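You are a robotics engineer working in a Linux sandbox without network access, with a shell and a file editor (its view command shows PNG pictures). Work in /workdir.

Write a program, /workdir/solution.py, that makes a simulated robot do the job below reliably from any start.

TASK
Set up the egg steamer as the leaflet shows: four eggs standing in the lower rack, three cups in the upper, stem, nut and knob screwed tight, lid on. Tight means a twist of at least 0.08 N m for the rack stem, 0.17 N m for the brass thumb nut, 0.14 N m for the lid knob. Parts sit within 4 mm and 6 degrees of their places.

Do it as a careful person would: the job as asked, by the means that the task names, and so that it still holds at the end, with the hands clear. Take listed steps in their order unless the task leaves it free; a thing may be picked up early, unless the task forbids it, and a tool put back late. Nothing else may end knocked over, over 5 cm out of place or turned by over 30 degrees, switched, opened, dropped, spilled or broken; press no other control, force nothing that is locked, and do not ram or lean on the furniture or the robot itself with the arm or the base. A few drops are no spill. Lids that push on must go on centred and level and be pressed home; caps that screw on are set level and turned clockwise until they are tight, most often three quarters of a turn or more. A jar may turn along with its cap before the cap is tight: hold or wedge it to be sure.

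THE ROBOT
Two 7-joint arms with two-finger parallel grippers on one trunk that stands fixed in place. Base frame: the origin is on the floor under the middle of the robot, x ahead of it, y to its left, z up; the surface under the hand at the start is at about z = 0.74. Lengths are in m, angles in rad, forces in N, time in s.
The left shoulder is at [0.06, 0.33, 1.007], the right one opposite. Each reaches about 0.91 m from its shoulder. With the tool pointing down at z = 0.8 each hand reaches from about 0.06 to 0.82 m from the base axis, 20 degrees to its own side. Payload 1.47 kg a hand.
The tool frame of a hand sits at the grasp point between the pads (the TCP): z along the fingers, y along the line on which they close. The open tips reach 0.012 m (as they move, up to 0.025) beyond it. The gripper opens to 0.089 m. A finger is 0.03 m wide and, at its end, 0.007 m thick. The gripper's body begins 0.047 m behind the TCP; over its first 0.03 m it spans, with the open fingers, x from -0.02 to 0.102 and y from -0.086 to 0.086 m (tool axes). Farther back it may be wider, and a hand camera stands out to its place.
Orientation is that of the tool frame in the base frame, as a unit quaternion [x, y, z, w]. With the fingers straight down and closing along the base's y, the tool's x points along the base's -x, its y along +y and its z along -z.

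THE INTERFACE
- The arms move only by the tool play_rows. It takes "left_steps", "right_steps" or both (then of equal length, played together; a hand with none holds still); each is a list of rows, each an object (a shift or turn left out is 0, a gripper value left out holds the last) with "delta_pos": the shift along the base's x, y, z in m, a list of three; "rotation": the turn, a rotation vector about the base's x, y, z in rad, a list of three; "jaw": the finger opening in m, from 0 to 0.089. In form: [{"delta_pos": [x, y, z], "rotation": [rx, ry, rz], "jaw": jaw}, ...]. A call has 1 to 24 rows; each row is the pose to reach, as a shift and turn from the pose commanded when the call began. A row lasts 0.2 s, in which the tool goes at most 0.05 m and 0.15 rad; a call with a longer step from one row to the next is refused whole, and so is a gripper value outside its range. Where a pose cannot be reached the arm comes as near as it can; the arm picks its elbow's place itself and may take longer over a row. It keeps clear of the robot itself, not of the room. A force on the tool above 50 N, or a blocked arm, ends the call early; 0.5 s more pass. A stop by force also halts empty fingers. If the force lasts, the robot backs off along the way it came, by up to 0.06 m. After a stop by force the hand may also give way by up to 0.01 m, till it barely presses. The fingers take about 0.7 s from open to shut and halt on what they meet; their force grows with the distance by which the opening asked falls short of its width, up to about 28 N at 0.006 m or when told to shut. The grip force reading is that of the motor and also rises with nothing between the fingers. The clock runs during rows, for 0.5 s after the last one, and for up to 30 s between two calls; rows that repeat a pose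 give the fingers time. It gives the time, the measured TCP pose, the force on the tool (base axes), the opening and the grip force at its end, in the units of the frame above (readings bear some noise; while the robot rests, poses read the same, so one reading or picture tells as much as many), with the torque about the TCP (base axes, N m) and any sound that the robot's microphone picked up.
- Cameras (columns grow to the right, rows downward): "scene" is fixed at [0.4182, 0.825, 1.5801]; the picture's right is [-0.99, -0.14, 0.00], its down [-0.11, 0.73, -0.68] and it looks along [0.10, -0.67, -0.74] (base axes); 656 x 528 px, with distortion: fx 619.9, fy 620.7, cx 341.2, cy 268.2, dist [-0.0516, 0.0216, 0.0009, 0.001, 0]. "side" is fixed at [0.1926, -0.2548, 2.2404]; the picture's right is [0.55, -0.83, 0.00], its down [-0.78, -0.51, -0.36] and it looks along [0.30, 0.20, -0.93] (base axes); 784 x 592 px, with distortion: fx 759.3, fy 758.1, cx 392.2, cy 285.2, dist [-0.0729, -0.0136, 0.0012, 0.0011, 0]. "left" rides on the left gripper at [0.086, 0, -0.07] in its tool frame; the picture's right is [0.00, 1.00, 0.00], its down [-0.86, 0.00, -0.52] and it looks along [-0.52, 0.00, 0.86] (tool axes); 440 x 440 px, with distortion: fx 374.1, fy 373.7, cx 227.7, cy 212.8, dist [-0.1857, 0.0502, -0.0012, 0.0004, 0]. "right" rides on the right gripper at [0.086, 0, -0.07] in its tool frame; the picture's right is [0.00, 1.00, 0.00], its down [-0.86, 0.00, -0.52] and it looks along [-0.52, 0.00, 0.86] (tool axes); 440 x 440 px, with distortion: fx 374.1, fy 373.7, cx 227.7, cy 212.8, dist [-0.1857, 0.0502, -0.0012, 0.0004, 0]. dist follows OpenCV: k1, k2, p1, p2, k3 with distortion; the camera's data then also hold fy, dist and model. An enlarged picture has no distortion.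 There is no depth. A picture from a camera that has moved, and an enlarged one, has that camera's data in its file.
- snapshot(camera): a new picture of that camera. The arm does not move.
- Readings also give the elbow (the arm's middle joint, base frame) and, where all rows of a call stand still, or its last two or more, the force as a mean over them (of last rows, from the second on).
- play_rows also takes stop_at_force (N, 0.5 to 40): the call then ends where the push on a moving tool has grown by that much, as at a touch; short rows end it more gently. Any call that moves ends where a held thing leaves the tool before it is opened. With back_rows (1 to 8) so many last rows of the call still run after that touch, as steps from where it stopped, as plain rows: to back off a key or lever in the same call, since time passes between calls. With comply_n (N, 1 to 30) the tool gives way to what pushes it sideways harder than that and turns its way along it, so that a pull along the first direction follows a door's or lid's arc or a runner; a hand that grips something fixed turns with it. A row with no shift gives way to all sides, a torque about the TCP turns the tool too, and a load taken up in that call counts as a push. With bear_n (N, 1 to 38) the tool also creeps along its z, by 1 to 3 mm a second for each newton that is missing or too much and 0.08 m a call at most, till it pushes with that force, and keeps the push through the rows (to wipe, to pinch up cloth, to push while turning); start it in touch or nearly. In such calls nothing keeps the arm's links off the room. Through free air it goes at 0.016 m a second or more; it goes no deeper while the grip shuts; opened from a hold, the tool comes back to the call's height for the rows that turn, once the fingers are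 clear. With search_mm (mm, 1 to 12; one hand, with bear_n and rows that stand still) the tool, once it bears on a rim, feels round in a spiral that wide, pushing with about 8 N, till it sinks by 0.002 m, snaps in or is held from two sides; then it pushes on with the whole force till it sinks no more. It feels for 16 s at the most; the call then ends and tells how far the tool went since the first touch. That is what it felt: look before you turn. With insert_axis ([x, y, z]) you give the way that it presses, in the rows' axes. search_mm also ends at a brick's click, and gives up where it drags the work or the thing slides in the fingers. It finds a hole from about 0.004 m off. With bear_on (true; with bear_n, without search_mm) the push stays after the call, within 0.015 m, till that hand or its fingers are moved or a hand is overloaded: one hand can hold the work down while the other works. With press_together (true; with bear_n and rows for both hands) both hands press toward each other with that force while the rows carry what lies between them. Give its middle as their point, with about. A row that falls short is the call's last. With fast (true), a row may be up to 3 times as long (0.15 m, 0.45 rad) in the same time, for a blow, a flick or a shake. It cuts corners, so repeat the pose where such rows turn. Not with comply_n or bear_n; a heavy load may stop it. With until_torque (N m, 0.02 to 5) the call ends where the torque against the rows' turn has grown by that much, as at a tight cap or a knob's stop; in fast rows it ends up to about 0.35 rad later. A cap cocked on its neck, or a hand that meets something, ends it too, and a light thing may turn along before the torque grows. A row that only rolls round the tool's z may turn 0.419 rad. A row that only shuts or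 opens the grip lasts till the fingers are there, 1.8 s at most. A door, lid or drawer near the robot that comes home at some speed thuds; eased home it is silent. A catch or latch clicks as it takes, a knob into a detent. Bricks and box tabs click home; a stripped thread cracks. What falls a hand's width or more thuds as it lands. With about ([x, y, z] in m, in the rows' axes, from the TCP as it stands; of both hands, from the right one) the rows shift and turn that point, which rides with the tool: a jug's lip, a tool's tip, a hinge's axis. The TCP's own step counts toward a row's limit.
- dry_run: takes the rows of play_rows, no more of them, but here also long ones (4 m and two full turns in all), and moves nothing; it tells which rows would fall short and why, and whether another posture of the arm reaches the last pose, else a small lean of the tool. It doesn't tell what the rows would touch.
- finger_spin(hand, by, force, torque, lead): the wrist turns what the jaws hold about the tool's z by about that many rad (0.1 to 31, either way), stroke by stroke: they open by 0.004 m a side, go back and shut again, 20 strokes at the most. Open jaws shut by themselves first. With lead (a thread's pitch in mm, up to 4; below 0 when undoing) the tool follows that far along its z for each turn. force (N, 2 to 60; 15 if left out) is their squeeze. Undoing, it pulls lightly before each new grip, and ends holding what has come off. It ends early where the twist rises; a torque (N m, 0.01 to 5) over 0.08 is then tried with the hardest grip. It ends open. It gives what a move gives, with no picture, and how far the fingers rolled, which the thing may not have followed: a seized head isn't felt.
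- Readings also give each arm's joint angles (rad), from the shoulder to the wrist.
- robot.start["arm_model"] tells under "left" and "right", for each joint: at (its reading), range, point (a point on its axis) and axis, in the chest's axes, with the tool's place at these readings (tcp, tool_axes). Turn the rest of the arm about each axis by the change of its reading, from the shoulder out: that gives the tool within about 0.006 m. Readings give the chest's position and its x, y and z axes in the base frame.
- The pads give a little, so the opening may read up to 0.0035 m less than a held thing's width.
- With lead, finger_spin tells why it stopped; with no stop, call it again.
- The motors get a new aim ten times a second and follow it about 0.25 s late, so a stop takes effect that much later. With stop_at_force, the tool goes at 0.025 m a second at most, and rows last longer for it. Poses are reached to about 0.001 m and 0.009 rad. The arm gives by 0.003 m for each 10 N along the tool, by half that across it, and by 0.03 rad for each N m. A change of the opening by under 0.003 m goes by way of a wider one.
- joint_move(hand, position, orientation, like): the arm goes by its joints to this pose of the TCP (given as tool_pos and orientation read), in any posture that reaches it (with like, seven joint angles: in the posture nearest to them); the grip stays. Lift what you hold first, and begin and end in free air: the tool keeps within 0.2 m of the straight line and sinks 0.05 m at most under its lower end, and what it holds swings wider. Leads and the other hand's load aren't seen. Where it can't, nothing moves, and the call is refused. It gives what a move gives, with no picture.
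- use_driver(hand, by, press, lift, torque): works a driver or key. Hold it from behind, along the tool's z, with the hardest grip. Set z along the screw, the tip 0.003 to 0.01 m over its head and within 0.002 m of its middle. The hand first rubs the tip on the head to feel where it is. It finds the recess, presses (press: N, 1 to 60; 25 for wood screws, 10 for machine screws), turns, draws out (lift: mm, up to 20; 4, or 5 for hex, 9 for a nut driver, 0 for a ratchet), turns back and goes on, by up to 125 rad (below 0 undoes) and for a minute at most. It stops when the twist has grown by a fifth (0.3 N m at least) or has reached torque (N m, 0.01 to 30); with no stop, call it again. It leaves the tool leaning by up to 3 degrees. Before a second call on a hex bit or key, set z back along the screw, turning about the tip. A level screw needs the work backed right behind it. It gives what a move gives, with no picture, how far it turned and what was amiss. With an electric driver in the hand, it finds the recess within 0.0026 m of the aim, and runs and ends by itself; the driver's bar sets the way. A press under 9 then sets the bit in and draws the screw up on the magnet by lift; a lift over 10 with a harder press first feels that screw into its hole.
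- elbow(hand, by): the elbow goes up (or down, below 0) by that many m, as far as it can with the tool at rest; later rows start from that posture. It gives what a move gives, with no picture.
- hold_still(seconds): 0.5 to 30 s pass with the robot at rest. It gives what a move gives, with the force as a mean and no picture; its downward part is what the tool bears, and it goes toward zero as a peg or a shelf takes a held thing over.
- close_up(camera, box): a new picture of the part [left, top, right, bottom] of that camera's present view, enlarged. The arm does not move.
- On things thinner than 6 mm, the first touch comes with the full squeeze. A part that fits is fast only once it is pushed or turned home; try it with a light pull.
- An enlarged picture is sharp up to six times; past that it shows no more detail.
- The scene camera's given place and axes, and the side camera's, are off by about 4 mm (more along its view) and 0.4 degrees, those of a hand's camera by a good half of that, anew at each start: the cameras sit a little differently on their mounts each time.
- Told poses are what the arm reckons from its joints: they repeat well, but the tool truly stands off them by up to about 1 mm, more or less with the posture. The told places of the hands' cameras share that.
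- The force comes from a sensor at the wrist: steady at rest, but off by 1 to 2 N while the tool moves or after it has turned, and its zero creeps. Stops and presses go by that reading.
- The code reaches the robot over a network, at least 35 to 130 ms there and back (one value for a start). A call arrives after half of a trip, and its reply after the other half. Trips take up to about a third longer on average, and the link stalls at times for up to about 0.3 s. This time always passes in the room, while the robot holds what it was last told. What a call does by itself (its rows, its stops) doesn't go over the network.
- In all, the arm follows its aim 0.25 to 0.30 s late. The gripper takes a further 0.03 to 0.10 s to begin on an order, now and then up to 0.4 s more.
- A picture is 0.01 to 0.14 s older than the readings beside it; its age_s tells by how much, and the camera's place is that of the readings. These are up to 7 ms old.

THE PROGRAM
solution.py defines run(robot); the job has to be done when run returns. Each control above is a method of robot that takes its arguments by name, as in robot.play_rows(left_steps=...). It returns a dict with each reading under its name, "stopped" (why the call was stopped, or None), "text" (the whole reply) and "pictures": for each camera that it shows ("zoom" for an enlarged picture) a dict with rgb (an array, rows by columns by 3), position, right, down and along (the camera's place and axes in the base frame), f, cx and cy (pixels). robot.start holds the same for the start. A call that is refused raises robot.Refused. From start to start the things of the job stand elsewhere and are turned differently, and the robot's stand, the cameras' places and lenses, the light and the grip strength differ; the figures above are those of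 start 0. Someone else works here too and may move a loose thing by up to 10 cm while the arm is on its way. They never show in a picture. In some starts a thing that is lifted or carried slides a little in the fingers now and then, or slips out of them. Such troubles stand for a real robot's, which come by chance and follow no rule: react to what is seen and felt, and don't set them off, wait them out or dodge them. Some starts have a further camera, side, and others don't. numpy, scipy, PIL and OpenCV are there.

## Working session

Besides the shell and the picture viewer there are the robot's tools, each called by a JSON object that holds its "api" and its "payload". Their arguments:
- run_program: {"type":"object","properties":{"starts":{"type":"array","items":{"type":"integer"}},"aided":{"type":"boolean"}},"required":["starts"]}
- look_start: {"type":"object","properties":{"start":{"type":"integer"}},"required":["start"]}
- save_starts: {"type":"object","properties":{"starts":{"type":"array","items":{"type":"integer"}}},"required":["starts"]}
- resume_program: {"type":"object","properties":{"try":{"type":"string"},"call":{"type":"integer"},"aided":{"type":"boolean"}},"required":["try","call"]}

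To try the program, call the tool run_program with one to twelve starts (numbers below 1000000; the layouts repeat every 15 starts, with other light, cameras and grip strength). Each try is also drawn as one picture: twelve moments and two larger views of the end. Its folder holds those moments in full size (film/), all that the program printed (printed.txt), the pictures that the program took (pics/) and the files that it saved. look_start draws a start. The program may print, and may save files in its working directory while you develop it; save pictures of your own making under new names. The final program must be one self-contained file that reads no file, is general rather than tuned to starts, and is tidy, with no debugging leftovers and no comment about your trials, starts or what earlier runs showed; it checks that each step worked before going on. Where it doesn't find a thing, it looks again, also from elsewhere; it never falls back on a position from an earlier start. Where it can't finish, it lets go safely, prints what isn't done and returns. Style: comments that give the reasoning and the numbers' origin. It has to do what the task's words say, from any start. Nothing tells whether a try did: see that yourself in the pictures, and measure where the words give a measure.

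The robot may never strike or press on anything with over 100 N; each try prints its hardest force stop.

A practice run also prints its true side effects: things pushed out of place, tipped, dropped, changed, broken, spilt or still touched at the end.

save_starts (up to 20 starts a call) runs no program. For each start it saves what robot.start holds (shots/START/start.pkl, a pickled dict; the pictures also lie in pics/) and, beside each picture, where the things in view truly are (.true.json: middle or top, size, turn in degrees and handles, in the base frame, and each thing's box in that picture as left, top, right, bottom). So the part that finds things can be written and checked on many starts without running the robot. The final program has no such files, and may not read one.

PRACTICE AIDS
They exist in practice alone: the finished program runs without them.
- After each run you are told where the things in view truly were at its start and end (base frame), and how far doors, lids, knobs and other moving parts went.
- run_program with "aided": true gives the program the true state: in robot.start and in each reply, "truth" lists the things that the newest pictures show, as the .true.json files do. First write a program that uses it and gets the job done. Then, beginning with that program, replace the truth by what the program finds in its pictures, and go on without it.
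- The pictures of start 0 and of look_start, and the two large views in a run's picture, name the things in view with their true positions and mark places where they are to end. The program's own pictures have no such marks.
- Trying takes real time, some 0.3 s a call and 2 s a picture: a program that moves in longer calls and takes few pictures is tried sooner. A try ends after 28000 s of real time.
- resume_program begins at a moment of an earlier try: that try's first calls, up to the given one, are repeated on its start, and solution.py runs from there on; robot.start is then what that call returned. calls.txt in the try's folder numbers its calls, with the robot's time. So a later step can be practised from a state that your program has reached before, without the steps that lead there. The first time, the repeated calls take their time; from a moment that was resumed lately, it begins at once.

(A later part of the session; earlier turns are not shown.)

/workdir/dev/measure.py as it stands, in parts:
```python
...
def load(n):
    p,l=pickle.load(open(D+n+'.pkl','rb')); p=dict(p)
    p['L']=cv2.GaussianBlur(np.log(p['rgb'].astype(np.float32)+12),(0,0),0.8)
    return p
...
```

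```bash
cd /workdir; grep -h -A1 "examine.* at \[ *9[0-9][0-9]" runs/02[246]*/dev.log | grep -v "^--" | cut -c1-130 | grep -B1 plan | grep -v "^--" | paste - - | sed 's/\[[0-9]* [0-9]*s\] *//g; s/tilt.*\t/ /' | sort -u | head -20; python3 - <<'E'
import pickle,numpy as np
for n in (0,):
    s=pickle.load(open(f'/workdir/shots/{n}/start.pkl','rb')); m=s['arm_model']['left']
    for k in m: print(k,np.round(m[k],3).tolist())
E
```

```text
examine [118] knob s0.72 at [ 925.3 -388.3  753. ]  plan r c11.8 h-15 l45 > h-60 l45 off-0 d4.0 gaps10,10 to [450. -30. 740.]
examine [58] nut s0.62 at [ 913.7 -362.6  746.5]  plan r c12.0 h15 l45 > h120 l45 off-9 d3.5 gaps10,10 to [ 480. -110.  740.]
examine [60] nut s0.64 at [ 913.  -363.6  746.5]  plan r c12.0 h15 l45 > h120 l45 off-9 d3.5 gaps10,10 to [ 480. -110.  740.]
examine [67] cup s0.74 at [928.7 266.4 752.3]  plan l c13.0 h-15 l52 > h60 l52 off0 d4.0 gaps10,10 to [440.  30. 740.]
examine [76] cup s0.77 at [904.5 284.2 752.3]  plan l c6.9 h-15 l37 > h45 l37 off0 d10.0 gaps10,10 to [440.  40. 740.]
examine [77] cup s0.68 at [927.4 375.1 752.3]  plan l c11.1 h0 l45 > h60 l45 off0 d4.0 gaps10,10 to [450.  70. 740.]
examine [77] cup s0.73 at [917.7 355.1 752.3]  plan l c8.9 h-15 l45 > h60 l45 off0 d10.0 gaps10,10 to [460.  80. 740.]
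examine [78] cup s0.72 at [917.8 355.4 752.3]  plan l c8.9 h-15 l45 > h60 l45 off-0 d10.0 gaps10,10 to [460.  80. 740.]
examine [79] cup s0.71 at [918.6 367.7 752.3]  plan l c9.5 h-15 l45 > h60 l45 off0 d4.0 gaps10,10 to [450.  80. 740.]
examine [79] nut s0.61 at [ 913.7 -363.   746.5]  plan r c12.0 h15 l45 > h105 l45 off-9 d3.5 gaps10,10 to [ 490. -120.  740.]
examine [80] cup s0.72 at [925.9 347.9 752.3]  plan l c10.6 h15 l45 > h60 l45 off-0 d3.0 gaps10,10 to [460.  80. 740.]
examine [86] cup s0.55 at [903.9 282.2 752.3]  plan l c6.9 h-15 l37 > h45 l37 off-0 d10.0 gaps10,10 to [440.  40. 740.]
at [1.314, -0.745, -0.717, 2.12, -0.462, 1.624, -2.425]
range [[-3.054, 3.054], [-2.025, 2.059], [-3.054, 3.054], [-0.052, 3.159], [-3.054, 3.054], [-1.658, 3.107], [-3.054, 3.054]]
point [[0.06, 0.33, 0.0], [0.06, 0.33, 0.0], [0.01, 0.522, 0.215], [0.05, 0.503, 0.242], [0.328, 0.306, 0.329], [0.328, 0.306, 0.329], [0.385, 0.256, 0.232]]
axis [[0.0, 0.0, -1.0], [0.967, 0.254, 0.0], [0.172, -0.656, -0.735], [0.606, 0.659, -0.446], [-0.752, 0.657, -0.052], [0.658, 0.753, -0.0], [0.001, -0.0, 1.0]]Traceback (most recent call last):
  File "<stdin>", line 4, in <module>
    return _wrapfunc(a, 'round', decimals=decimals, out=out)
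    return _wrapit(obj, method, *args, **kwds)
    result = getattr(arr, method)(*args, **kwds)
numpy._core._exceptions._UFuncOutputCastingError: Cannot cast ufunc 'multiply' output from dtype('float64') to dtype('bool') with casting rule 'same_kind'
```

```bash
cd /workdir; ls; ls dev dev/src runs | head -150; wc -l dev/src/*.py
```

```text
dev
pics
runs
shots
solution.py
start0
dev:
base0.py
build.sh
cal0.py
cal1.py
cal2.py
cal3.py
cal4.py
cal5.py
det.sh
dv.py
ends.py
hooks.py
measure.py
mont.py
resume.sh
show.py
snap
src
sub.py
t_det.py
t_drop.py
t_dropper.py
t_elbow.py
t_plan.py
t_screw.py
t_survey.py
t_x.py

dev/src:
00_head.py
10_shapes.py
12_parts.py
20_vision.py
25_scene.py
30_arm.py
35_plan.py
40_job.py

runs:
002_start0
003_start0
004_start0
005_start0
006_start0
007_start0
007_start15
008_start0
009_start16
009_start17
009_start18
009_start19
009_start20
009_start21
009_start22
009_start23
010_start24
010_start25
010_start26
010_start27
010_start28
010_start29
010_start30
011_start0
011_start16
012_start0
013_start0
014_start0
015_start16
015_start31
016_start0
017_start16
017_start31
018_start0
018_start16
018_start17
018_start20
019_start17
020_start0
020_start16
020_start18
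020_start19
020_start20
020_start21
021_start21
022_start22
022_start23
022_start24
022_start25
022_start26
022_start27
022_start28
022_start29
022_start30
022_start32
023_start25
024_start22
024_start23
024_start25
024_start29
024_start32
024_start33
024_start34
024_start35
024_start36
024_start41
024_start42
024_start44
025_start42
026_start15
026_start16
026_start18
026_start19
026_start20
026_start21
026_start22
026_start24
026_start27
026_start28
026_start30
026_start41
027_start27
028_start27
   110 dev/src/00_head.py
   156 dev/src/10_shapes.py
    54 dev/src/12_parts.py
   320 dev/src/20_vision.py
   257 dev/src/25_scene.py
   200 dev/src/30_arm.py
   154 dev/src/35_plan.py
   579 dev/src/40_job.py
  1830 total
```

```bash
cd /workdir; cat dev/src/00_head.py dev/src/10_shapes.py dev/src/12_parts.py
```

```text
import copy
import functools
import itertools
import time

import cv2
import numpy as np
from scipy.spatial.transform import Rotation

MM = 1e-3
DEG = np.pi / 180
UP = np.array([0.0, 0.0, 1.0])
TABLE = 0.74


def unit(v):
    return v / np.maximum(np.linalg.norm(v, axis=-1, keepdims=True), 1e-12)


def turn(rotation_vector):
    return Rotation.from_rotvec(rotation_vector).as_matrix()


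def turn_of(matrix):
    return Rotation.from_matrix(matrix).as_rotvec()


def wrap(angle, period=2 * np.pi):
    return (angle + period / 2) % period - period / 2


def level(heading):
    """The level unit vector with this heading."""
    return np.stack([np.cos(heading), np.sin(heading), 0 * heading], -1)


def heading_of(v):
    return np.arctan2(v[1], v[0])


def angle_between(a, b):
    return np.arctan2(np.linalg.norm(np.cross(a, b)), np.dot(a, b))


def swing(a, b):
    """The shortest turn that takes direction a to direction b."""
    axis = np.cross(a, b)
    if np.linalg.norm(axis) < 1e-9:
        axis = np.cross(a, [0.6, 0.8, 0.1])
    return turn(unit(axis) * angle_between(a, b))


class Pose:
    """A place p and an orientation R (its axes are the columns)."""

    def __init__(self, p, R=None):
        self.p = np.array(p, float)
        self.R = np.eye(3) if R is None else np.array(R, float)

    def __matmul__(self, other):
        return Pose(self.p + self.R @ other.p, self.R @ other.R)

    def inverse(self):
        return Pose(-self.R.T @ self.p, self.R.T)

    def out(self, points):
        return np.asarray(points) @ self.R.T + self.p

    def into(self, points):
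        return (np.asarray(points) - self.p) @ self.R

    def shifted(self, by):
        return Pose(self.p + by, self.R)

    def turned(self, R, about=None):
        about = self.p if about is None else about
        return Pose(about + R @ (self.p - about), R @ self.R)

    def toward(self, other, share):
        return Pose(self.p + share * (other.p - self.p), turn(share * turn_of(other.R @ self.R.T)) @ self.R)

    @property
    def axis(self):
        return self.R[:, 2]

    @property
    def tilt(self):
        return angle_between(self.axis, UP)

    @property
    def yaw(self):
        return heading_of((swing(self.axis, UP) @ self.R)[:, 0])


def upright(p, yaw=0.0):
    return Pose(p, turn(UP * yaw))


def ramp(value, low, high):
    return np.clip((value - low) / (high - low), 0, 1)


def grid(*axes):
    """All combinations of the values, as rows."""
    return np.stack(np.meshgrid(*axes, indexing="ij"), -1).reshape(-1, len(axes))


def span(half, step):
    """Values from -half to half that include zero."""
    return np.arange(-round(half / step), round(half / step) + 1) * step


# ---------------------------------------------------------------------------------------------------------------
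# The parts. All are turned shapes, so one outline (radius, height above the foot) gives a part's edges in a picture,
# what it hides, and the room that it takes. The figures, in mm, are measured in close views from several sides.
# ---------------------------------------------------------------------------------------------------------------

def dotted(a, b, spacing):
    count = int(np.ceil(np.linalg.norm(b - a) / spacing))
    return a + (b - a) * (np.arange(count)[:, None] + 0.5) / count


def wired(wires, spacing):
    """Points along straight edges, and the edges' directions."""
    points = [dotted(a, b, spacing) for a, b in wires]
    return np.vstack(points), unit(np.repeat(wires[:, 1] - wires[:, 0], [len(p) for p in points], 0))


class Shape:
    def __init__(self, name, outline, holes=None, wires=(), folds=0, skip=(), tint=None, rests=(), grip=None):
        """outline runs out along the foot, up the outside and back in. holes is (count, pitch radius, radius, height,
        heading of the first). wires are further straight edges. The shape repeats `folds` times in a turn (0: it is
        round). skip lists corners of the outline that show no edge. tint names its colour, and rests are the tilts in
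        degrees at which it lies when it has fallen over."""
        self.name, self.folds, self.tint, self.rests, self.grip = name, folds, tint, np.array(rests) * DEG, grip
        self.outline = np.array(outline, float) * MM
        self.holes, self.wires = holes, np.array(wires, float).reshape(-1, 2, 3) * MM
        self.radius, self.height = self.outline.max(0)
        self.middle = UP * self.height / 2
        self.start, self.step = self.outline, np.roll(self.outline, -1, 0) - self.outline
        self.normal = unit(self.step[:, ::-1] * [1, -1])
        self.real = 2 * self.start[:, 0] + self.step[:, 0] > 0  # all but the piece on the axis
        self.outer = self.real & (self.normal[:, 0] > -1e-6)
        before = np.roll(self.normal, 1, 0)
        sharp = ((before * self.normal).sum(1) < np.cos(32 * DEG)) & (self.start[:, 0] > 0)
        convex = before[:, 0] * self.normal[:, 1] > before[:, 1] * self.normal[:, 0]
        self.blunt = ~sharp & convex & self.outer & np.roll(self.outer, 1)
        # An edge is a row: where it starts (radius, height, angle), how these change along it, and the way out of the
        # part there (radial, upward).
        self.circles = np.array([[*self.start[k], 0, 0, 0, 2 * np.pi, *unit(before[k] + self.normal[k])]
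                                 for k in np.flatnonzero(sharp) if k not in skip]).reshape(-1, 8)

    def hole_centres(self):
        count, pitch, _, height, first = self.holes
        return level(first * DEG + np.arange(count) * 2 * np.pi / count) * pitch * MM + UP * height * MM

    def edges(self, eye, spacing, plain=False):
        """Points on the edges seen from `eye`, and the edges' directions there, all in the part's own frame. plain
        leaves out what depends on how the part is turned about its axis."""
        # A side shows as an outline where it turns away from the eye: `limit` round from the eye's direction. Where
        # that angle jumps at a blunt corner, the outline runs along the corner.
        nr, nz = np.maximum(self.normal[:, 0], 1e-6), self.normal[:, 1]
        cosine = (self.start[:, 0] - nz * (eye[2] - self.start[:, 1]) / nr) / max(np.hypot(eye[0], eye[1]), 1e-6)
        limit = np.arccos(np.clip(cosine, -1, 1))
        sides = np.c_[self.start, limit, self.step, 0 * limit, self.normal][self.outer & (np.abs(cosine) < 1)]
        arcs = np.c_[self.start, limit, 0 * self.step, np.roll(limit, 1) - limit, self.normal][self.blunt]
        rows = np.vstack([sides, arcs])
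        rows = np.vstack([self.circles, rows, rows * [1, 1, -1, 1, 1, -1, 1, 1]])
        centres = np.zeros((len(rows), 3))
        if self.holes and not plain:
            rows = np.vstack([rows] + [[self.holes[2] * MM, 0, 0, 0, 0, 2 * np.pi, 0, 1]] * self.holes[0])
            centres = np.vstack([centres, self.hole_centres()])
        slant = np.linalg.norm(unit(eye - self.middle)[:2])
        lengths = slant * np.hypot(rows[:, 3], rows[:, 4]) + np.abs(rows[:, 0] * rows[:, 5])
        counts = np.minimum(np.round(lengths / spacing + 0.1), 160).astype(int)
        row = np.repeat(np.arange(len(rows)), counts)
        share = (np.arange(len(row)) - (counts.cumsum() - counts)[row] + 0.5) / counts[row]
        r, z, angle = (rows[row, :3] + share[:, None] * rows[row, 3:6]).T[..., None]
        dr, dz, turning, nr, nz = rows[row, 3:].T[..., None]
        out = level(heading_of(eye) + angle[:, 0])
        points = centres[row] + r * out + z * UP
        along = dr * out + dz * UP + turning * out[:, [1, 0, 2]] * [-1, 1, 0]
        outward = nr * out + nz * UP
        if len(self.wires) and not plain:
            more, ways = wired(self.wires, spacing)
            points, along, outward = np.vstack([points, more]), np.vstack([along, ways]), np.vstack([outward, 0 * more])
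        seen = ~self.hides(points + 0.2 * MM * outward, eye)
        return points[seen], unit(along[seen])

    def hides(self, points, eye):
        """Whether the line from each point to the eye cuts one of the cones or flats that the outline sweeps."""
        d = eye - points
        a = (d[:, :2] ** 2).sum(1)[:, None]
        b = (points[:, :2] * d[:, :2]).sum(1)[:, None]
        c = (points[:, :2] ** 2).sum(1)[:, None]
        (r0, z0), (dr, dz) = self.start[self.real].T, self.step[self.real].T
        dz = np.where(np.abs(dz) < 1e-6, 1e-6, dz)
        # Along the ray, the share s of the outline's piece is linear in t, and so is the radius there.
        s0, s1 = (points[:, 2:] - z0) / dz, d[:, 2:] / dz
        e, f = r0 + dr * s0, dr * s1
        qa, qb, qc = a - f * f, b - e * f, c - e * e
        square = qb * qb - qa * qc
        hit = np.zeros(square.shape, bool)
        for sign in (-1, 1):
            t = (-qb + sign * np.sqrt(np.maximum(square, 0))) / np.where(np.abs(qa) < 1e-15, 1e-15, qa)
            s = s0 + s1 * t
            hit |= (square > 0) & (t > 0) & (t < 1) & (s >= 0) & (s <= 1)
        return hit.any(1)

    @functools.lru_cache(None)
    def skin(self, spacing):
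        """Points spread over the surface (own frame)."""
        points = [dotted(a, b, spacing) for a, b in self.wires]
        for start, step in zip(self.start[self.real], self.step[self.real]):
            count = int(np.ceil(np.linalg.norm(step) / spacing))
            for r, z in start + step * np.arange(count)[:, None] / count:
                around = max(1, int(np.ceil(2 * np.pi * r / spacing)))
                points.append(r * level(np.arange(around) * 2 * np.pi / around) + z * UP)
        return np.vstack(points)

    @property
    def inner(self):
        """Points that lie well within the outline from every side, and so show the part's colour."""
        return self.middle + 0.8 * (self.skin(self.radius / 3) - self.middle)

    def headings(self, tilt):
        """The ways in which it is sought lying at this tilt. The slimmer it is, the more it takes."""
        count = 16 * max(1, round(self.height / self.radius / 3)) if 0 < tilt < 3 else 1
        return np.arange(count) * 2 * np.pi / count

    def lowest(self, pose):
        """The height of the part's lowest point. The egg rack's legs are not in its outline, but its foot is theirs."""
        return pose.p[2] + min((self.outline @ [-np.sin(pose.tilt), np.cos(pose.tilt)]).min(), 0)


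class Board:
    """A flat thing with straight edges: its corners, the edges that show, and a rim that stands round it."""
    folds, tint, rests, middle, height = 1, "grey", (), np.zeros(3), 0.0

    def __init__(self, name, corners, wires):
        self.name, self.corners, self.wires = name, np.array(corners, float) * MM, np.array(wires, float) * MM
        self.radius = np.abs(self.corners[:, :2]).max()
        rim = wired(self.wires, 0.02)[0]
        self.inner = rim + 0.1 * (self.corners.mean(0) - rim)

    def headings(self, tilt):
        return span(8 * DEG, 4 * DEG)

    def covers(self, points):
        return ((points[..., :2] > self.corners[0, :2]) & (points[..., :2] < self.corners[2, :2])).all(-1)

    def edges(self, eye, spacing, plain=False):
        return wired(self.wires, 3 * spacing)

    def hides(self, points, eye):
        a, b, _, d = self.corners
        sight = eye - points
        share = ((a - points) @ np.cross(b - a, d - a)) / (sight @ np.cross(b - a, d - a) + 1e-12)
        on = (points + share[:, None] * sight - a) @ np.transpose([side / (side @ side) for side in (b - a, d - a)])
        return (share > 0.02) & (share < 1) & ((on > 0) & (on < 1)).all(1)

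    @functools.lru_cache(None)
    def skin(self, spacing):
        a, b, _, d = self.corners
        sheet = dotted(a, b, spacing)[:, None] + dotted(0 * a, d - a, spacing)
        return np.vstack([sheet.reshape(-1, 3)] + [dotted(a, b, spacing) for a, b in self.wires])
class Grip:
    """Where a part is held: across `width`, round the point `height` up its axis (or as far out as `wall`), which lies
    one of `depths` behind the fingertips; the deeper the better. The hand stays above `floor`, to clear the part's own
    plate. gentle: it is not to be squeezed hard."""

    def __init__(self, width, height, depths, wall=0, floor=-np.inf, gentle=False):
        self.width, self.height, self.depths, self.wall = width * MM, height * MM, np.array(depths) * MM, wall * MM
        self.floor, self.gentle = floor * MM, gentle


def egg_outline():
    """44 by 56 mm and widest 25.5 mm above the blunt end; the pointed half is slimmer than an ellipse."""
    low, high = np.linspace(0, np.pi / 2, 8), np.linspace(0, np.pi / 2, 9)[1:]
    return np.r_[np.c_[22 * np.sin(low), 25.5 - 25.5 * np.cos(low)],
                 np.c_[22 * np.cos(high) * (1 - 0.06 * np.sin(high)), 25.5 + 30.7 * np.sin(high)]].round(3)


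def stud(foot, top):
    """An M6 stud with its chamfer."""
    return [(3, foot), (3, top - 1), (2, top), (0, top)]


HANDLES = ([[(side * x, -13, 42), (side * x, 13, 42)] for side in (-1, 1) for x in (117.5, 123.5)]
           + [[(side * 93, y, 42), (side * 112, y, 42)] for side in (-1, 1) for y in (-29.5, -23.5, 23.5, 29.5)])

POT = Shape("pot", [(0, 0), (84, 0), (89, 8), (90.3, 52), (87.8, 52), (87, 5), (0, 5)], wires=HANDLES, folds=2,
            skip=(1, 2, 5))
EGG_RACK = Shape("egg rack", [(0, 12), (83, 12), (83, 15), (7.9, 15), (7.9, 40)] + stud(40, 51),
                 holes=(4, 51, 17.2, 15, 45), folds=4, skip=(1,), grip=Grip(16, 30, (10, 7, 4, 1), floor=17))
STEM = Shape("stem", [(0, 0), (7.4, 0), (7.4, 51.8)] + stud(51.8, 77), tint="grey", rests=(90,),
             grip=Grip(14.8, 38, (14, 9, 5, 3)))
EGG = Shape("egg", egg_outline(), tint="brown", rests=(35, 65, 100), grip=Grip(44, 25.5, (13, 11, 8.5, 6), gentle=True))
RING = Shape("ring", [(83.7, 0), (86.5, 0), (86.5, 6), (90.3, 6), (90.3, 78), (87.8, 78), (87.8, 10.5), (83.7, 10.5)],
             skip=(0, 1, 2), grip=Grip(2.5, 64, (15, 10), wall=89, floor=40))
CUP_RACK = Shape("cup rack", [(3.5, 0), (83, 0), (83, 3), (9, 3), (9, 16), (4.5, 16), (3.5, 15)],
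                 holes=(3, 49, 24.1, 3, 0), folds=3, skip=(0, 1, 6), grip=Grip(18, 11, (6, 4.5, 3, 1.5), floor=4.5))
NUT = Shape("nut", [(4, 0), (12.1, 0), (12.9, 0.8), (12.9, 12.3), (12.2, 13), (3.7, 13), (3.3, 12.3), (3.3, 0.7)],
            skip=(0, 1, 4, 6, 7), tint="yellow", rests=(90,), grip=Grip(26, 8.5, (6.5, 5, 3.5, 2)))
CUP = Shape("cup", [(0, 0), (19.2, 0), (24.2, 15.5), (27, 15.5), (27, 24.6), (24.5, 24.6), (18, 2.5), (0, 2.5)],
            tint="yellow", rests=(63, 180), grip=Grip(54, 21.5, (10, 4, 3, 2, 1)))
# The lid hangs by its stud: the boss under that stands too little above the glass to give a hold.
LID = Shape("lid", [(0, 0), (84, 0), (84, 6), (91.8, 6), (91.8, 9.7), (84.2, 9.7), (84.1, 9.6), (60, 17.5), (30, 23),
                    (11.7, 24.5), (11.7, 31)] + stud(31, 42), skip=(1, 2, 3, 6), grip=Grip(6, 38, (5.5, 4, 3), floor=31.5))
KNOB = Shape("knob", [(0, 0), (10.8, 0), (10.8, 12), (17.9, 16), (17.9, 23.2), (17.5, 24.6), (16.5, 25.6), (15.1, 26),
                      (0, 26)], skip=(2, 3), tint="black", rests=(66, 180), grip=Grip(35.8, 19.5, (11, 8, 6, 4)))

# What stands about them: the rings on the egg tray, the trays and the leaflet.
EGG_HOLDER = Shape("egg holder", [(17.3, 0), (20.3, 0), (20.3, 12.5), (17.3, 12.5)], skip=(0,), tint="grey")
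TRAY_FLOOR = 4 * MM
TRAY = Board("tray", [(-163, -158, 4), (163, -158, 4), (163, 158, 4), (-163, 158, 4)],
             [[(x, -152, 10), (x, 152, 10)] for x in (-164, -161, 161, 164)]
             + [[(-157, y, 10), (157, y, 10)] for y in (-159, -156, 156, 159)])
LEAFLET = Board("leaflet", [(-30, -212, 5), (-30, 212, 5), (155, 212, 260), (155, -212, 260)],
                [[(-30, -212, 5), (-30, 212, 5)]] + [[(-30, y, 5), (44, y, 107)] for y in (-212, 212)])
```

```bash
cd /workdir; cat dev/src/20_vision.py
```

```text
# ---------------------------------------------------------------------------------------------------------------
# Pictures, and fitting shapes to their edges.
# ---------------------------------------------------------------------------------------------------------------

class View:
    """A picture with its camera. The camera's frame has x to the right, y down and z along the view."""

    def __init__(self, picture, wood=None):
        self.rgb = picture["rgb"]
        axes = np.stack([picture["right"], picture["down"], picture["along"]], 1)
        self.camera = self.told = Pose(picture["position"], Rotation.from_matrix(axes).as_matrix())
        self.focal = float(picture["f"]), float(picture.get("fy", picture["f"]))
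        self.centre = float(picture["cx"]), float(picture["cy"])
        self.dist = [float(k) for k in picture.get("dist", [0] * 5)]
        self.size = np.array(self.rgb.shape[1::-1])
        self.blocked = np.ones(self.rgb.shape[:2], np.uint8)  # what is of no use: the border, and what is in the way
        self.blocked[2:-2, 2:-2] = 0
        self.smooth = cv2.GaussianBlur(self.rgb.astype(np.float32), (0, 0), 0.8)
        self._directions = {}
        # Red over green and green over blue, as logarithms, hardly change between sun and shade.
        self.colours = cv2.transform(np.log(self.smooth + 8), np.array([[1.0, -1, 0], [0, 1, -1], [0, 1, 0]]))
        self.chroma, self.light = self.colours[..., :2], self.colours[..., 2]
        self.wood = self.wood_chroma() if wood is None else wood

    def wood_chroma(self):
        """The table's colour, which shows this camera's cast. It is about (0.23, 0.34), give or take 0.1."""
        alike = self.chroma[(np.abs(self.chroma - [0.25, 0.42]) < [0.2, 0.27]).all(2)]
        return np.median(alike, 0) if len(alike) > 5000 else np.array([0.23, 0.34])

    def tint(self, name, colours):
        """How much these of the picture's colours have the named tint, from 0 to 1. Against the table, eggs stand at
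        (0.33, 0.30), cups and brass at (0.1, 0.7), and all that is white, grey or black at (-0.21, -0.33)."""
        red, yellow = (colours[..., k] - float(self.wood[k]) for k in (0, 1))
        if name == "brown":
            return ramp(red, 0.08, 0.18) * ramp(red - yellow, -0.3, -0.15)
        if name == "yellow":
            return ramp(yellow - np.maximum(red, 0), 0.1, 0.25)
        grey = ramp(-red - yellow, 0.2, 0.35)
        if name == "grey":
            return grey
        usual = np.median(self.light[::4, ::4][self.blocked[::4, ::4] == 0])
        return grey * ramp(usual - colours[..., 2], 0.3, 0.6)

    def specks(self, size):
        """How much each pixel differs in brightness from most of those within `size` pixels, from 0 to 1."""
        light = (45 * self.light).astype(np.uint8)
        return ramp(cv2.absdiff(light, cv2.medianBlur(light, int(size) | 1)) / np.float32(45), 0.06, 0.25)

    def lens(self, x, y, depth):
        """The columns and rows of points that are given in the camera's frame."""
        depth = np.maximum(depth, 1e-3)
        x, y = x / depth, y / depth
        k1, k2, p1, p2, k3 = self.dist
        r2 = np.minimum(x * x + y * y, 1.2)  # the lens model folds back far outside the picture
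        gain = 1 + r2 * (k1 + r2 * (k2 + r2 * k3)) + 2 * p1 * y + 2 * p2 * x
        return (x * gain + p2 * r2) * self.focal[0] + self.centre[0], (y * gain + p1 * r2) * self.focal[1] + self.centre[1]

    def project(self, points, camera=None):
        return np.array(self.lens(*(camera or self.camera).into(points).T)).T

    @property
    def target(self):
        """The point of the table in the middle of the picture."""
        return self.camera.p + self.camera.axis * (TABLE - self.camera.p[2]) / self.camera.axis[2]

    def pixel_size(self, point):
        return max(self.camera.into(point)[2], 0.02) / self.focal[0]

    def index(self, pixels):
        """The nearest rows and columns that the picture has."""
        return tuple(np.minimum(np.maximum(pixels[..., k] + 0.5, 0), self.size[k] - 1).astype(int) for k in (1, 0))

    def shows(self, pixels):
        return self.blocked[self.index(pixels)] == 0

    def block(self, corners):
        """Leaves out the part of the picture that a convex body (a finger) covers."""
        corners = corners[self.camera.into(corners)[:, 2] > 0.01]
        if len(corners) > 2:
            hull = cv2.convexHull(np.clip(self.project(corners), -9000, 9000).round().astype(np.int32))
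            cv2.fillConvexPoly(self.blocked, hull, 1)

    def without(self, things):
        """A copy that leaves out all within 3 mm of these things' edges."""
        view = copy.copy(self)
        view.blocked, view._directions = self.blocked.copy(), {}
        for thing in things:
            points = thing.pose.out(thing.shape.edges(thing.pose.into(self.camera.p), 1 * MM)[0])
            for point in points[self.sees(points, [other for other in things if other is not thing])]:
                cv2.circle(view.blocked, self.project(point).round().astype(int).tolist(),
                           round(3 * MM / self.pixel_size(point)), 1, -1)
        return view

    def sample(self, image, pixels):
        flat = pixels.reshape(-1, pixels.shape[-2], 2).astype(np.float32)
        values = cv2.remap(image, flat, None, cv2.INTER_LINEAR, borderMode=cv2.BORDER_REPLICATE)
        return values.reshape(pixels.shape[:-1] + image.shape[2:])

    def directions(self, blur):
        """Edge strength times (cos, sin) of twice the edge's angle: light-on-dark and dark-on-light count alike, as
        steel mirrors its surroundings, and clutter averages to nothing. A third layer tells where the picture is of
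        use. They are kept as bytes, from 0 for -1 to 254 for 1."""
        if blur not in self._directions:
            gx, gy = (cv2.Scharr(self.smooth, -1, *d, scale=1 / 32) for d in ((1, 0), (0, 1)))
            xx, yy, xy, light = (a @ np.full(3, 1 / 3, np.float32) for a in (gx * gx, gy * gy, gx * gy, self.smooth))
            clear = np.float32(self.blocked == 0)
            weight = clear / (xx + yy + (FAINT + FAINT_SHARE * light) ** 2)
            layers = [cv2.GaussianBlur(layer * weight, (0, 0), blur) * clear for layer in (xx - yy, 2 * xy)]
            self._directions[blur] = (127.5 + 127 * np.dstack(layers + [clear])).astype(np.uint8)
        return self._directions[blur]

    def outline(self, shape, pose, spacing, plain=False):
        """The part's edges every `spacing` pixels: points (own frame), their pixels, and the edges' normals there."""
        own, along = shape.edges(pose.into(self.camera.p), spacing * self.pixel_size(pose.out(shape.middle)), plain)
        pixels = self.project(pose.out(own))
        return own, pixels, unit(self.project(pose.out(own + 1e-4 * along)) - pixels)[:, ::-1] * [1, -1]

    def sees(self, points, others=()):
        seen = self.shows(self.project(points)) & (self.camera.into(points)[:, 2] > 0.02)
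        sight = unit(points - self.camera.p)
        for other in others:
            way = other.middle - self.camera.p
            near = seen & (way @ way - (sight @ way) ** 2 < (1.5 * other.shape.radius + other.shape.middle[2]) ** 2)
            if near.any():
                seen[near] = ~other.shape.hides(other.pose.into(points[near]), other.pose.into(self.camera.p))
        return seen


# An edge counts half where the picture changes by this many levels a pixel, plus this share of its brightness:
# about three times the grain.
FAINT, FAINT_SHARE = 1.5, 0.015


class Edges:
    """The picture's edge peaks along the normals of one part's outline, in one view."""

    def __init__(self, view, shape, pose, reach, plain=False, others=()):
        self.view = view
        outline = view.outline(shape, pose, 4.0, plain)
        seen = view.sees(pose.out(outline[0]), others)
        self.own, self.pixels, self.normals = (a[seen] for a in outline)
        self.count = len(self.own)
        self.seen = self.count / max(len(seen), 1)
        if not self.count:
            return
        steps = np.arange(-np.ceil(reach) - 2, np.ceil(reach) + 2.1, 0.5)
        line = self.pixels[:, None] + steps[:, None] * self.normals[:, None]
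        along = self.normals[:, None, ::-1] * [1, -1]
        left, middle, right = (view.sample(view.smooth, line + k * along) for k in (-1, 0, 1))
        colour = (left + middle + right) / 3
        across = np.sqrt(((colour[:, 2:] - colour[:, :-2]) ** 2).mean(2))
        sideways = np.sqrt(((right - left)[:, 1:-1] ** 2).mean(2)) / 2
        floor = FAINT + FAINT_SHARE * colour[:, 1:-1].mean(2)
        a, b, c = across[:, :-2], across[:, 1:-1], across[:, 2:]
        strength = (across ** 2 / (across ** 2 + floor ** 2 + 6 * sideways ** 2))[:, 1:-1]
        self.strength = np.where((b > a) & (b >= c) & view.shows(line[:, 2:-2]), strength, 0)
        self.offsets = steps[2:-2] + 0.25 * np.clip((a - c) / np.minimum(a - 2 * b + c, -1e-6), -1, 1)

    def moved(self, pose, camera=None):
        """How far each point lies along its normal when the part or the camera has this pose."""
        return ((self.view.project(pose.out(self.own), camera) - self.pixels) * self.normals).sum(1)

    def pull(self, moved, width):
        """For each point: the way to the peaks within about `width` pixels, and how much that counts."""
        gap = self.offsets - moved[:, None]
        weight = self.strength ** 2 * np.exp(-0.5 * (gap / width) ** 2)
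        total = weight.sum(1)
        return (weight * gap).sum(1) / np.maximum(total, 1e-9), total / (total + 0.15)

    def support(self, moved, width=1.0):
        """For each point: how strong an edge lies on it, from 0 to 1."""
        return (self.strength * np.exp(-0.5 * ((self.offsets - moved[..., None]) / width) ** 2)).max(-1)


def settle(residuals, state, apply, priors, widths, total=0.0):
    """Gauss-Newton on the pulls of the edges, which reach less and less far. residuals(state) lists (Edges, offsets);
    priors are the sizes that the steps are expected to have in all (zero holds one fixed), of which `total` is already
    made. Gives the state and the new total."""
    free, probes = np.flatnonzero(priors), 1e-5 * np.eye(len(priors))
    total = total + np.zeros(len(priors))
    for width in widths:
        now = residuals(state)
        gap, weight = (np.concatenate(a) for a in zip(*(edges.pull(moved, width) for edges, moved in now)))
        base = np.concatenate([moved for _, moved in now])
        slopes = np.stack([np.concatenate([moved for _, moved in residuals(apply(state, probes[k]))]) - base
                           for k in free], 1) / 1e-5
        weighted = slopes * (weight / (2 * width ** 2))[:, None]  # halved: neighbouring points share their errors
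        step = np.zeros(len(priors))
        step[free] = np.linalg.solve(weighted.T @ slopes + np.diag(priors[free] ** -2.0),
                                     weighted.T @ gap - total[free] / priors[free] ** 2)
        state, total = apply(state, step), total + step
    return state, total


class Thing:
    """A part somewhere. score tells how well the pictures bear that out, seen how much of its outline they show (1 is
    one whole outline)."""

    def __init__(self, shape, pose, score=0.0, seen=0.0):
        self.shape, self.pose, self.score, self.seen = shape, pose, score, seen
        self.place = None  # in the steamer, once it is there
        self.adrift = False  # it has dropped onto the steamer

    @property
    def unsteady(self):
        """Whether its height and tilt are unknown, so that it takes two views to tell its pose."""
        return self.adrift or self.shape is EGG or self.pose.tilt > 10 * DEG

    @property
    def middle(self):
        return self.pose.out(self.shape.middle)

    def apart(self, other):
        return np.linalg.norm((self.middle - other.middle)[:2])

    def twin_of(self, other):
        """Whether both stand for the same real thing."""
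        return self.shape is other.shape and self.apart(other) < max(self.shape.radius, self.shape.height / 2)


def score_of(thing):
    return thing.score


def showing(views, shape, pose, most=5):
    """The views whose field comes within the part's size of it, those that have it nearest their middle first."""
    middle = pose.out(shape.middle)
    off = [np.abs(view.project(middle) - view.size / 2).max() - shape.radius / view.pixel_size(middle)
           if view.camera.into(middle)[2] > 0.03 else np.inf for view in views]
    return [views[k] for k in np.argsort(off)[:most] if off[k] < views[k].size[0] / 2]


def judge(shape, pose, views, others=(), plain=False):
    """The share of the outline that lies on edges, lessened where the colour inside is wrong. Each view counts by how
    much of the outline it shows, and a tenth of an outline is added as unsupported, so that a scrap proves little.
    Views from different sides disagree by up to a millimetre, so each may be shifted that far."""
    support = seen = 0.0
    for view in showing(views, shape, pose):
        slack = 0.7 * MM / view.pixel_size(pose.out(shape.middle)) * (len(views) > 1)
        edges = Edges(view, shape, pose, 2 + slack, plain, others)
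        if edges.count:
            share = edges.support(slack * grid(*[span(1, 0.5)] * 2) @ edges.normals.T).mean(1).max()
            if shape is STEM:  # its steel takes on any colour, and its flanks fade into what they mirror
                share *= 1.15
            elif shape.tint:
                points = pose.out(shape.inner)
                points = points[view.sees(points, others)]
                if len(points):
                    share *= 0.3 + 0.7 * view.tint(shape.tint, view.colours[view.index(view.project(points))]).mean()
            support, seen = support + share * edges.seen, seen + edges.seen
    return Thing(shape, pose, support / (seen + 0.1), seen)


def fit(shape, pose, views, priors, others=(), axes=np.eye(3), plain=False):
    """Moves the part onto its edges from a few pixels off. priors (mm and degrees) say how far it may be expected to
    shift along `axes` and to turn about them."""
    priors, total = np.array(priors, float) * np.repeat([MM, DEG], 3), 0.0

    def apply(pose, step):
        return pose.turned(turn(axes @ step[3:]), pose.out(shape.middle)).shifted(axes @ step[:3])

    for reach, widths in ((7, (3, 2.5, 2)), (4, (1.5, 1.5, 1)), (3, (1, 1))):
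        found = [Edges(view, shape, pose, reach, plain, others) for view in showing(views, shape, pose)]
        found = [edges for edges in found if edges.count]
        if found:
            pose, total = settle(lambda pose: [(edges, edges.moved(pose)) for edges in found], pose, apply, priors,
                                 widths, total)
    return judge(shape, pose, views, others, plain)


def match(shape, pose, shifts, views, step, others=(), plain=False):
    """For each shift of the pose, `step` apart: how well the pictures' edges run along the outline, roughly."""
    sums = np.zeros((len(shifts), 2))
    for view in showing(views, shape, pose, 3):
        own, pixels, normals = view.outline(shape, pose, 5.0, plain)
        usable = np.flatnonzero(view.sees(pose.out(own), others) | ~view.shows(pixels))
        usable = usable[::1 + len(usable) // 90]
        if len(usable):
            points, moves = view.camera.into(pose.out(own[usable])), shifts @ view.camera.R
            columns, rows = view.lens(*(np.add.outer(*map(np.float32, pair)) for pair in zip(moves.T, points.T)))
            blur = float(np.clip(round(0.5 * step / view.pixel_size(pose.out(shape.middle)) + 0.4), 1, 6))
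            layers = cv2.remap(view.directions(blur), columns, rows, cv2.INTER_LINEAR, borderMode=cv2.BORDER_REPLICATE)
            x, y = normals[usable].T
            weights = np.zeros((len(usable), 3, 2), np.float32)
            weights[:, 0, 0], weights[:, 1, 0], weights[:, 2, 1] = x * x - y * y, 2 * x * y, 1
            sums += (np.float32(layers) - 127).reshape(len(shifts), -1) @ weights.reshape(-1, 2) / (127 * len(usable))
    return sums[:, 0] / (sums[:, 1] + 0.3)


def best_match(shape, poses, shifts, views, step, others=(), plain=False, keep=1):
    """The `keep` poses that match best, each at its best shift."""
    scores = np.array([match(shape, pose, shifts, views, step, others, plain) for pose in poses])
    return [poses[k].shifted(shifts[scores[k].argmax()]) for k in np.argsort(-scores.max(1))[:keep]]


def align(views, things):
    """Each hand's camera is also turned by some tenths of a degree, about the pads by which its place was set. Views of
    the same large parts from different sides tell by how much. Gives the corrected mounts."""
    sides = sorted({view.side for view in views})
    pads = CAMERA.into([0, 0, 0.005])

    def apply(state, step):
        turns, shifts = step[:3 * len(sides)].reshape(-1, 3), step[3 * len(sides):].reshape(-1, 3)
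        return ({side: state[0][side].turned(turn(by), pads) for side, by in zip(sides, turns)},
                [pose.shifted(by) for pose, by in zip(state[1], shifts)])

    state = {view.side: view.told.inverse() @ view.camera for view in views}, [thing.pose for thing in things]
    priors, total = np.r_[np.full(3 * len(sides), 0.25 * DEG), np.tile([3 * MM, 3 * MM, 0], len(things))], 0.0
    for reach, widths in ((5, (2, 2, 1.5)), (3, (1, 1))):
        found = [(k, Edges(view, thing.shape, state[1][k], reach, others=things[:k] + things[k + 1:]))
                 for k, thing in enumerate(things) for view in showing(views, thing.shape, thing.pose)]
        state, total = settle(lambda state: [(edges, edges.moved(state[1][k], edges.view.told @ state[0][edges.view.side]))
                                             for k, edges in found if edges.count], state, apply, priors, widths, total)
        for view in views:
            view.camera = view.told @ state[0][view.side]
    for thing, pose in zip(things, state[1]):
        thing.pose = pose
    return state[0]
```

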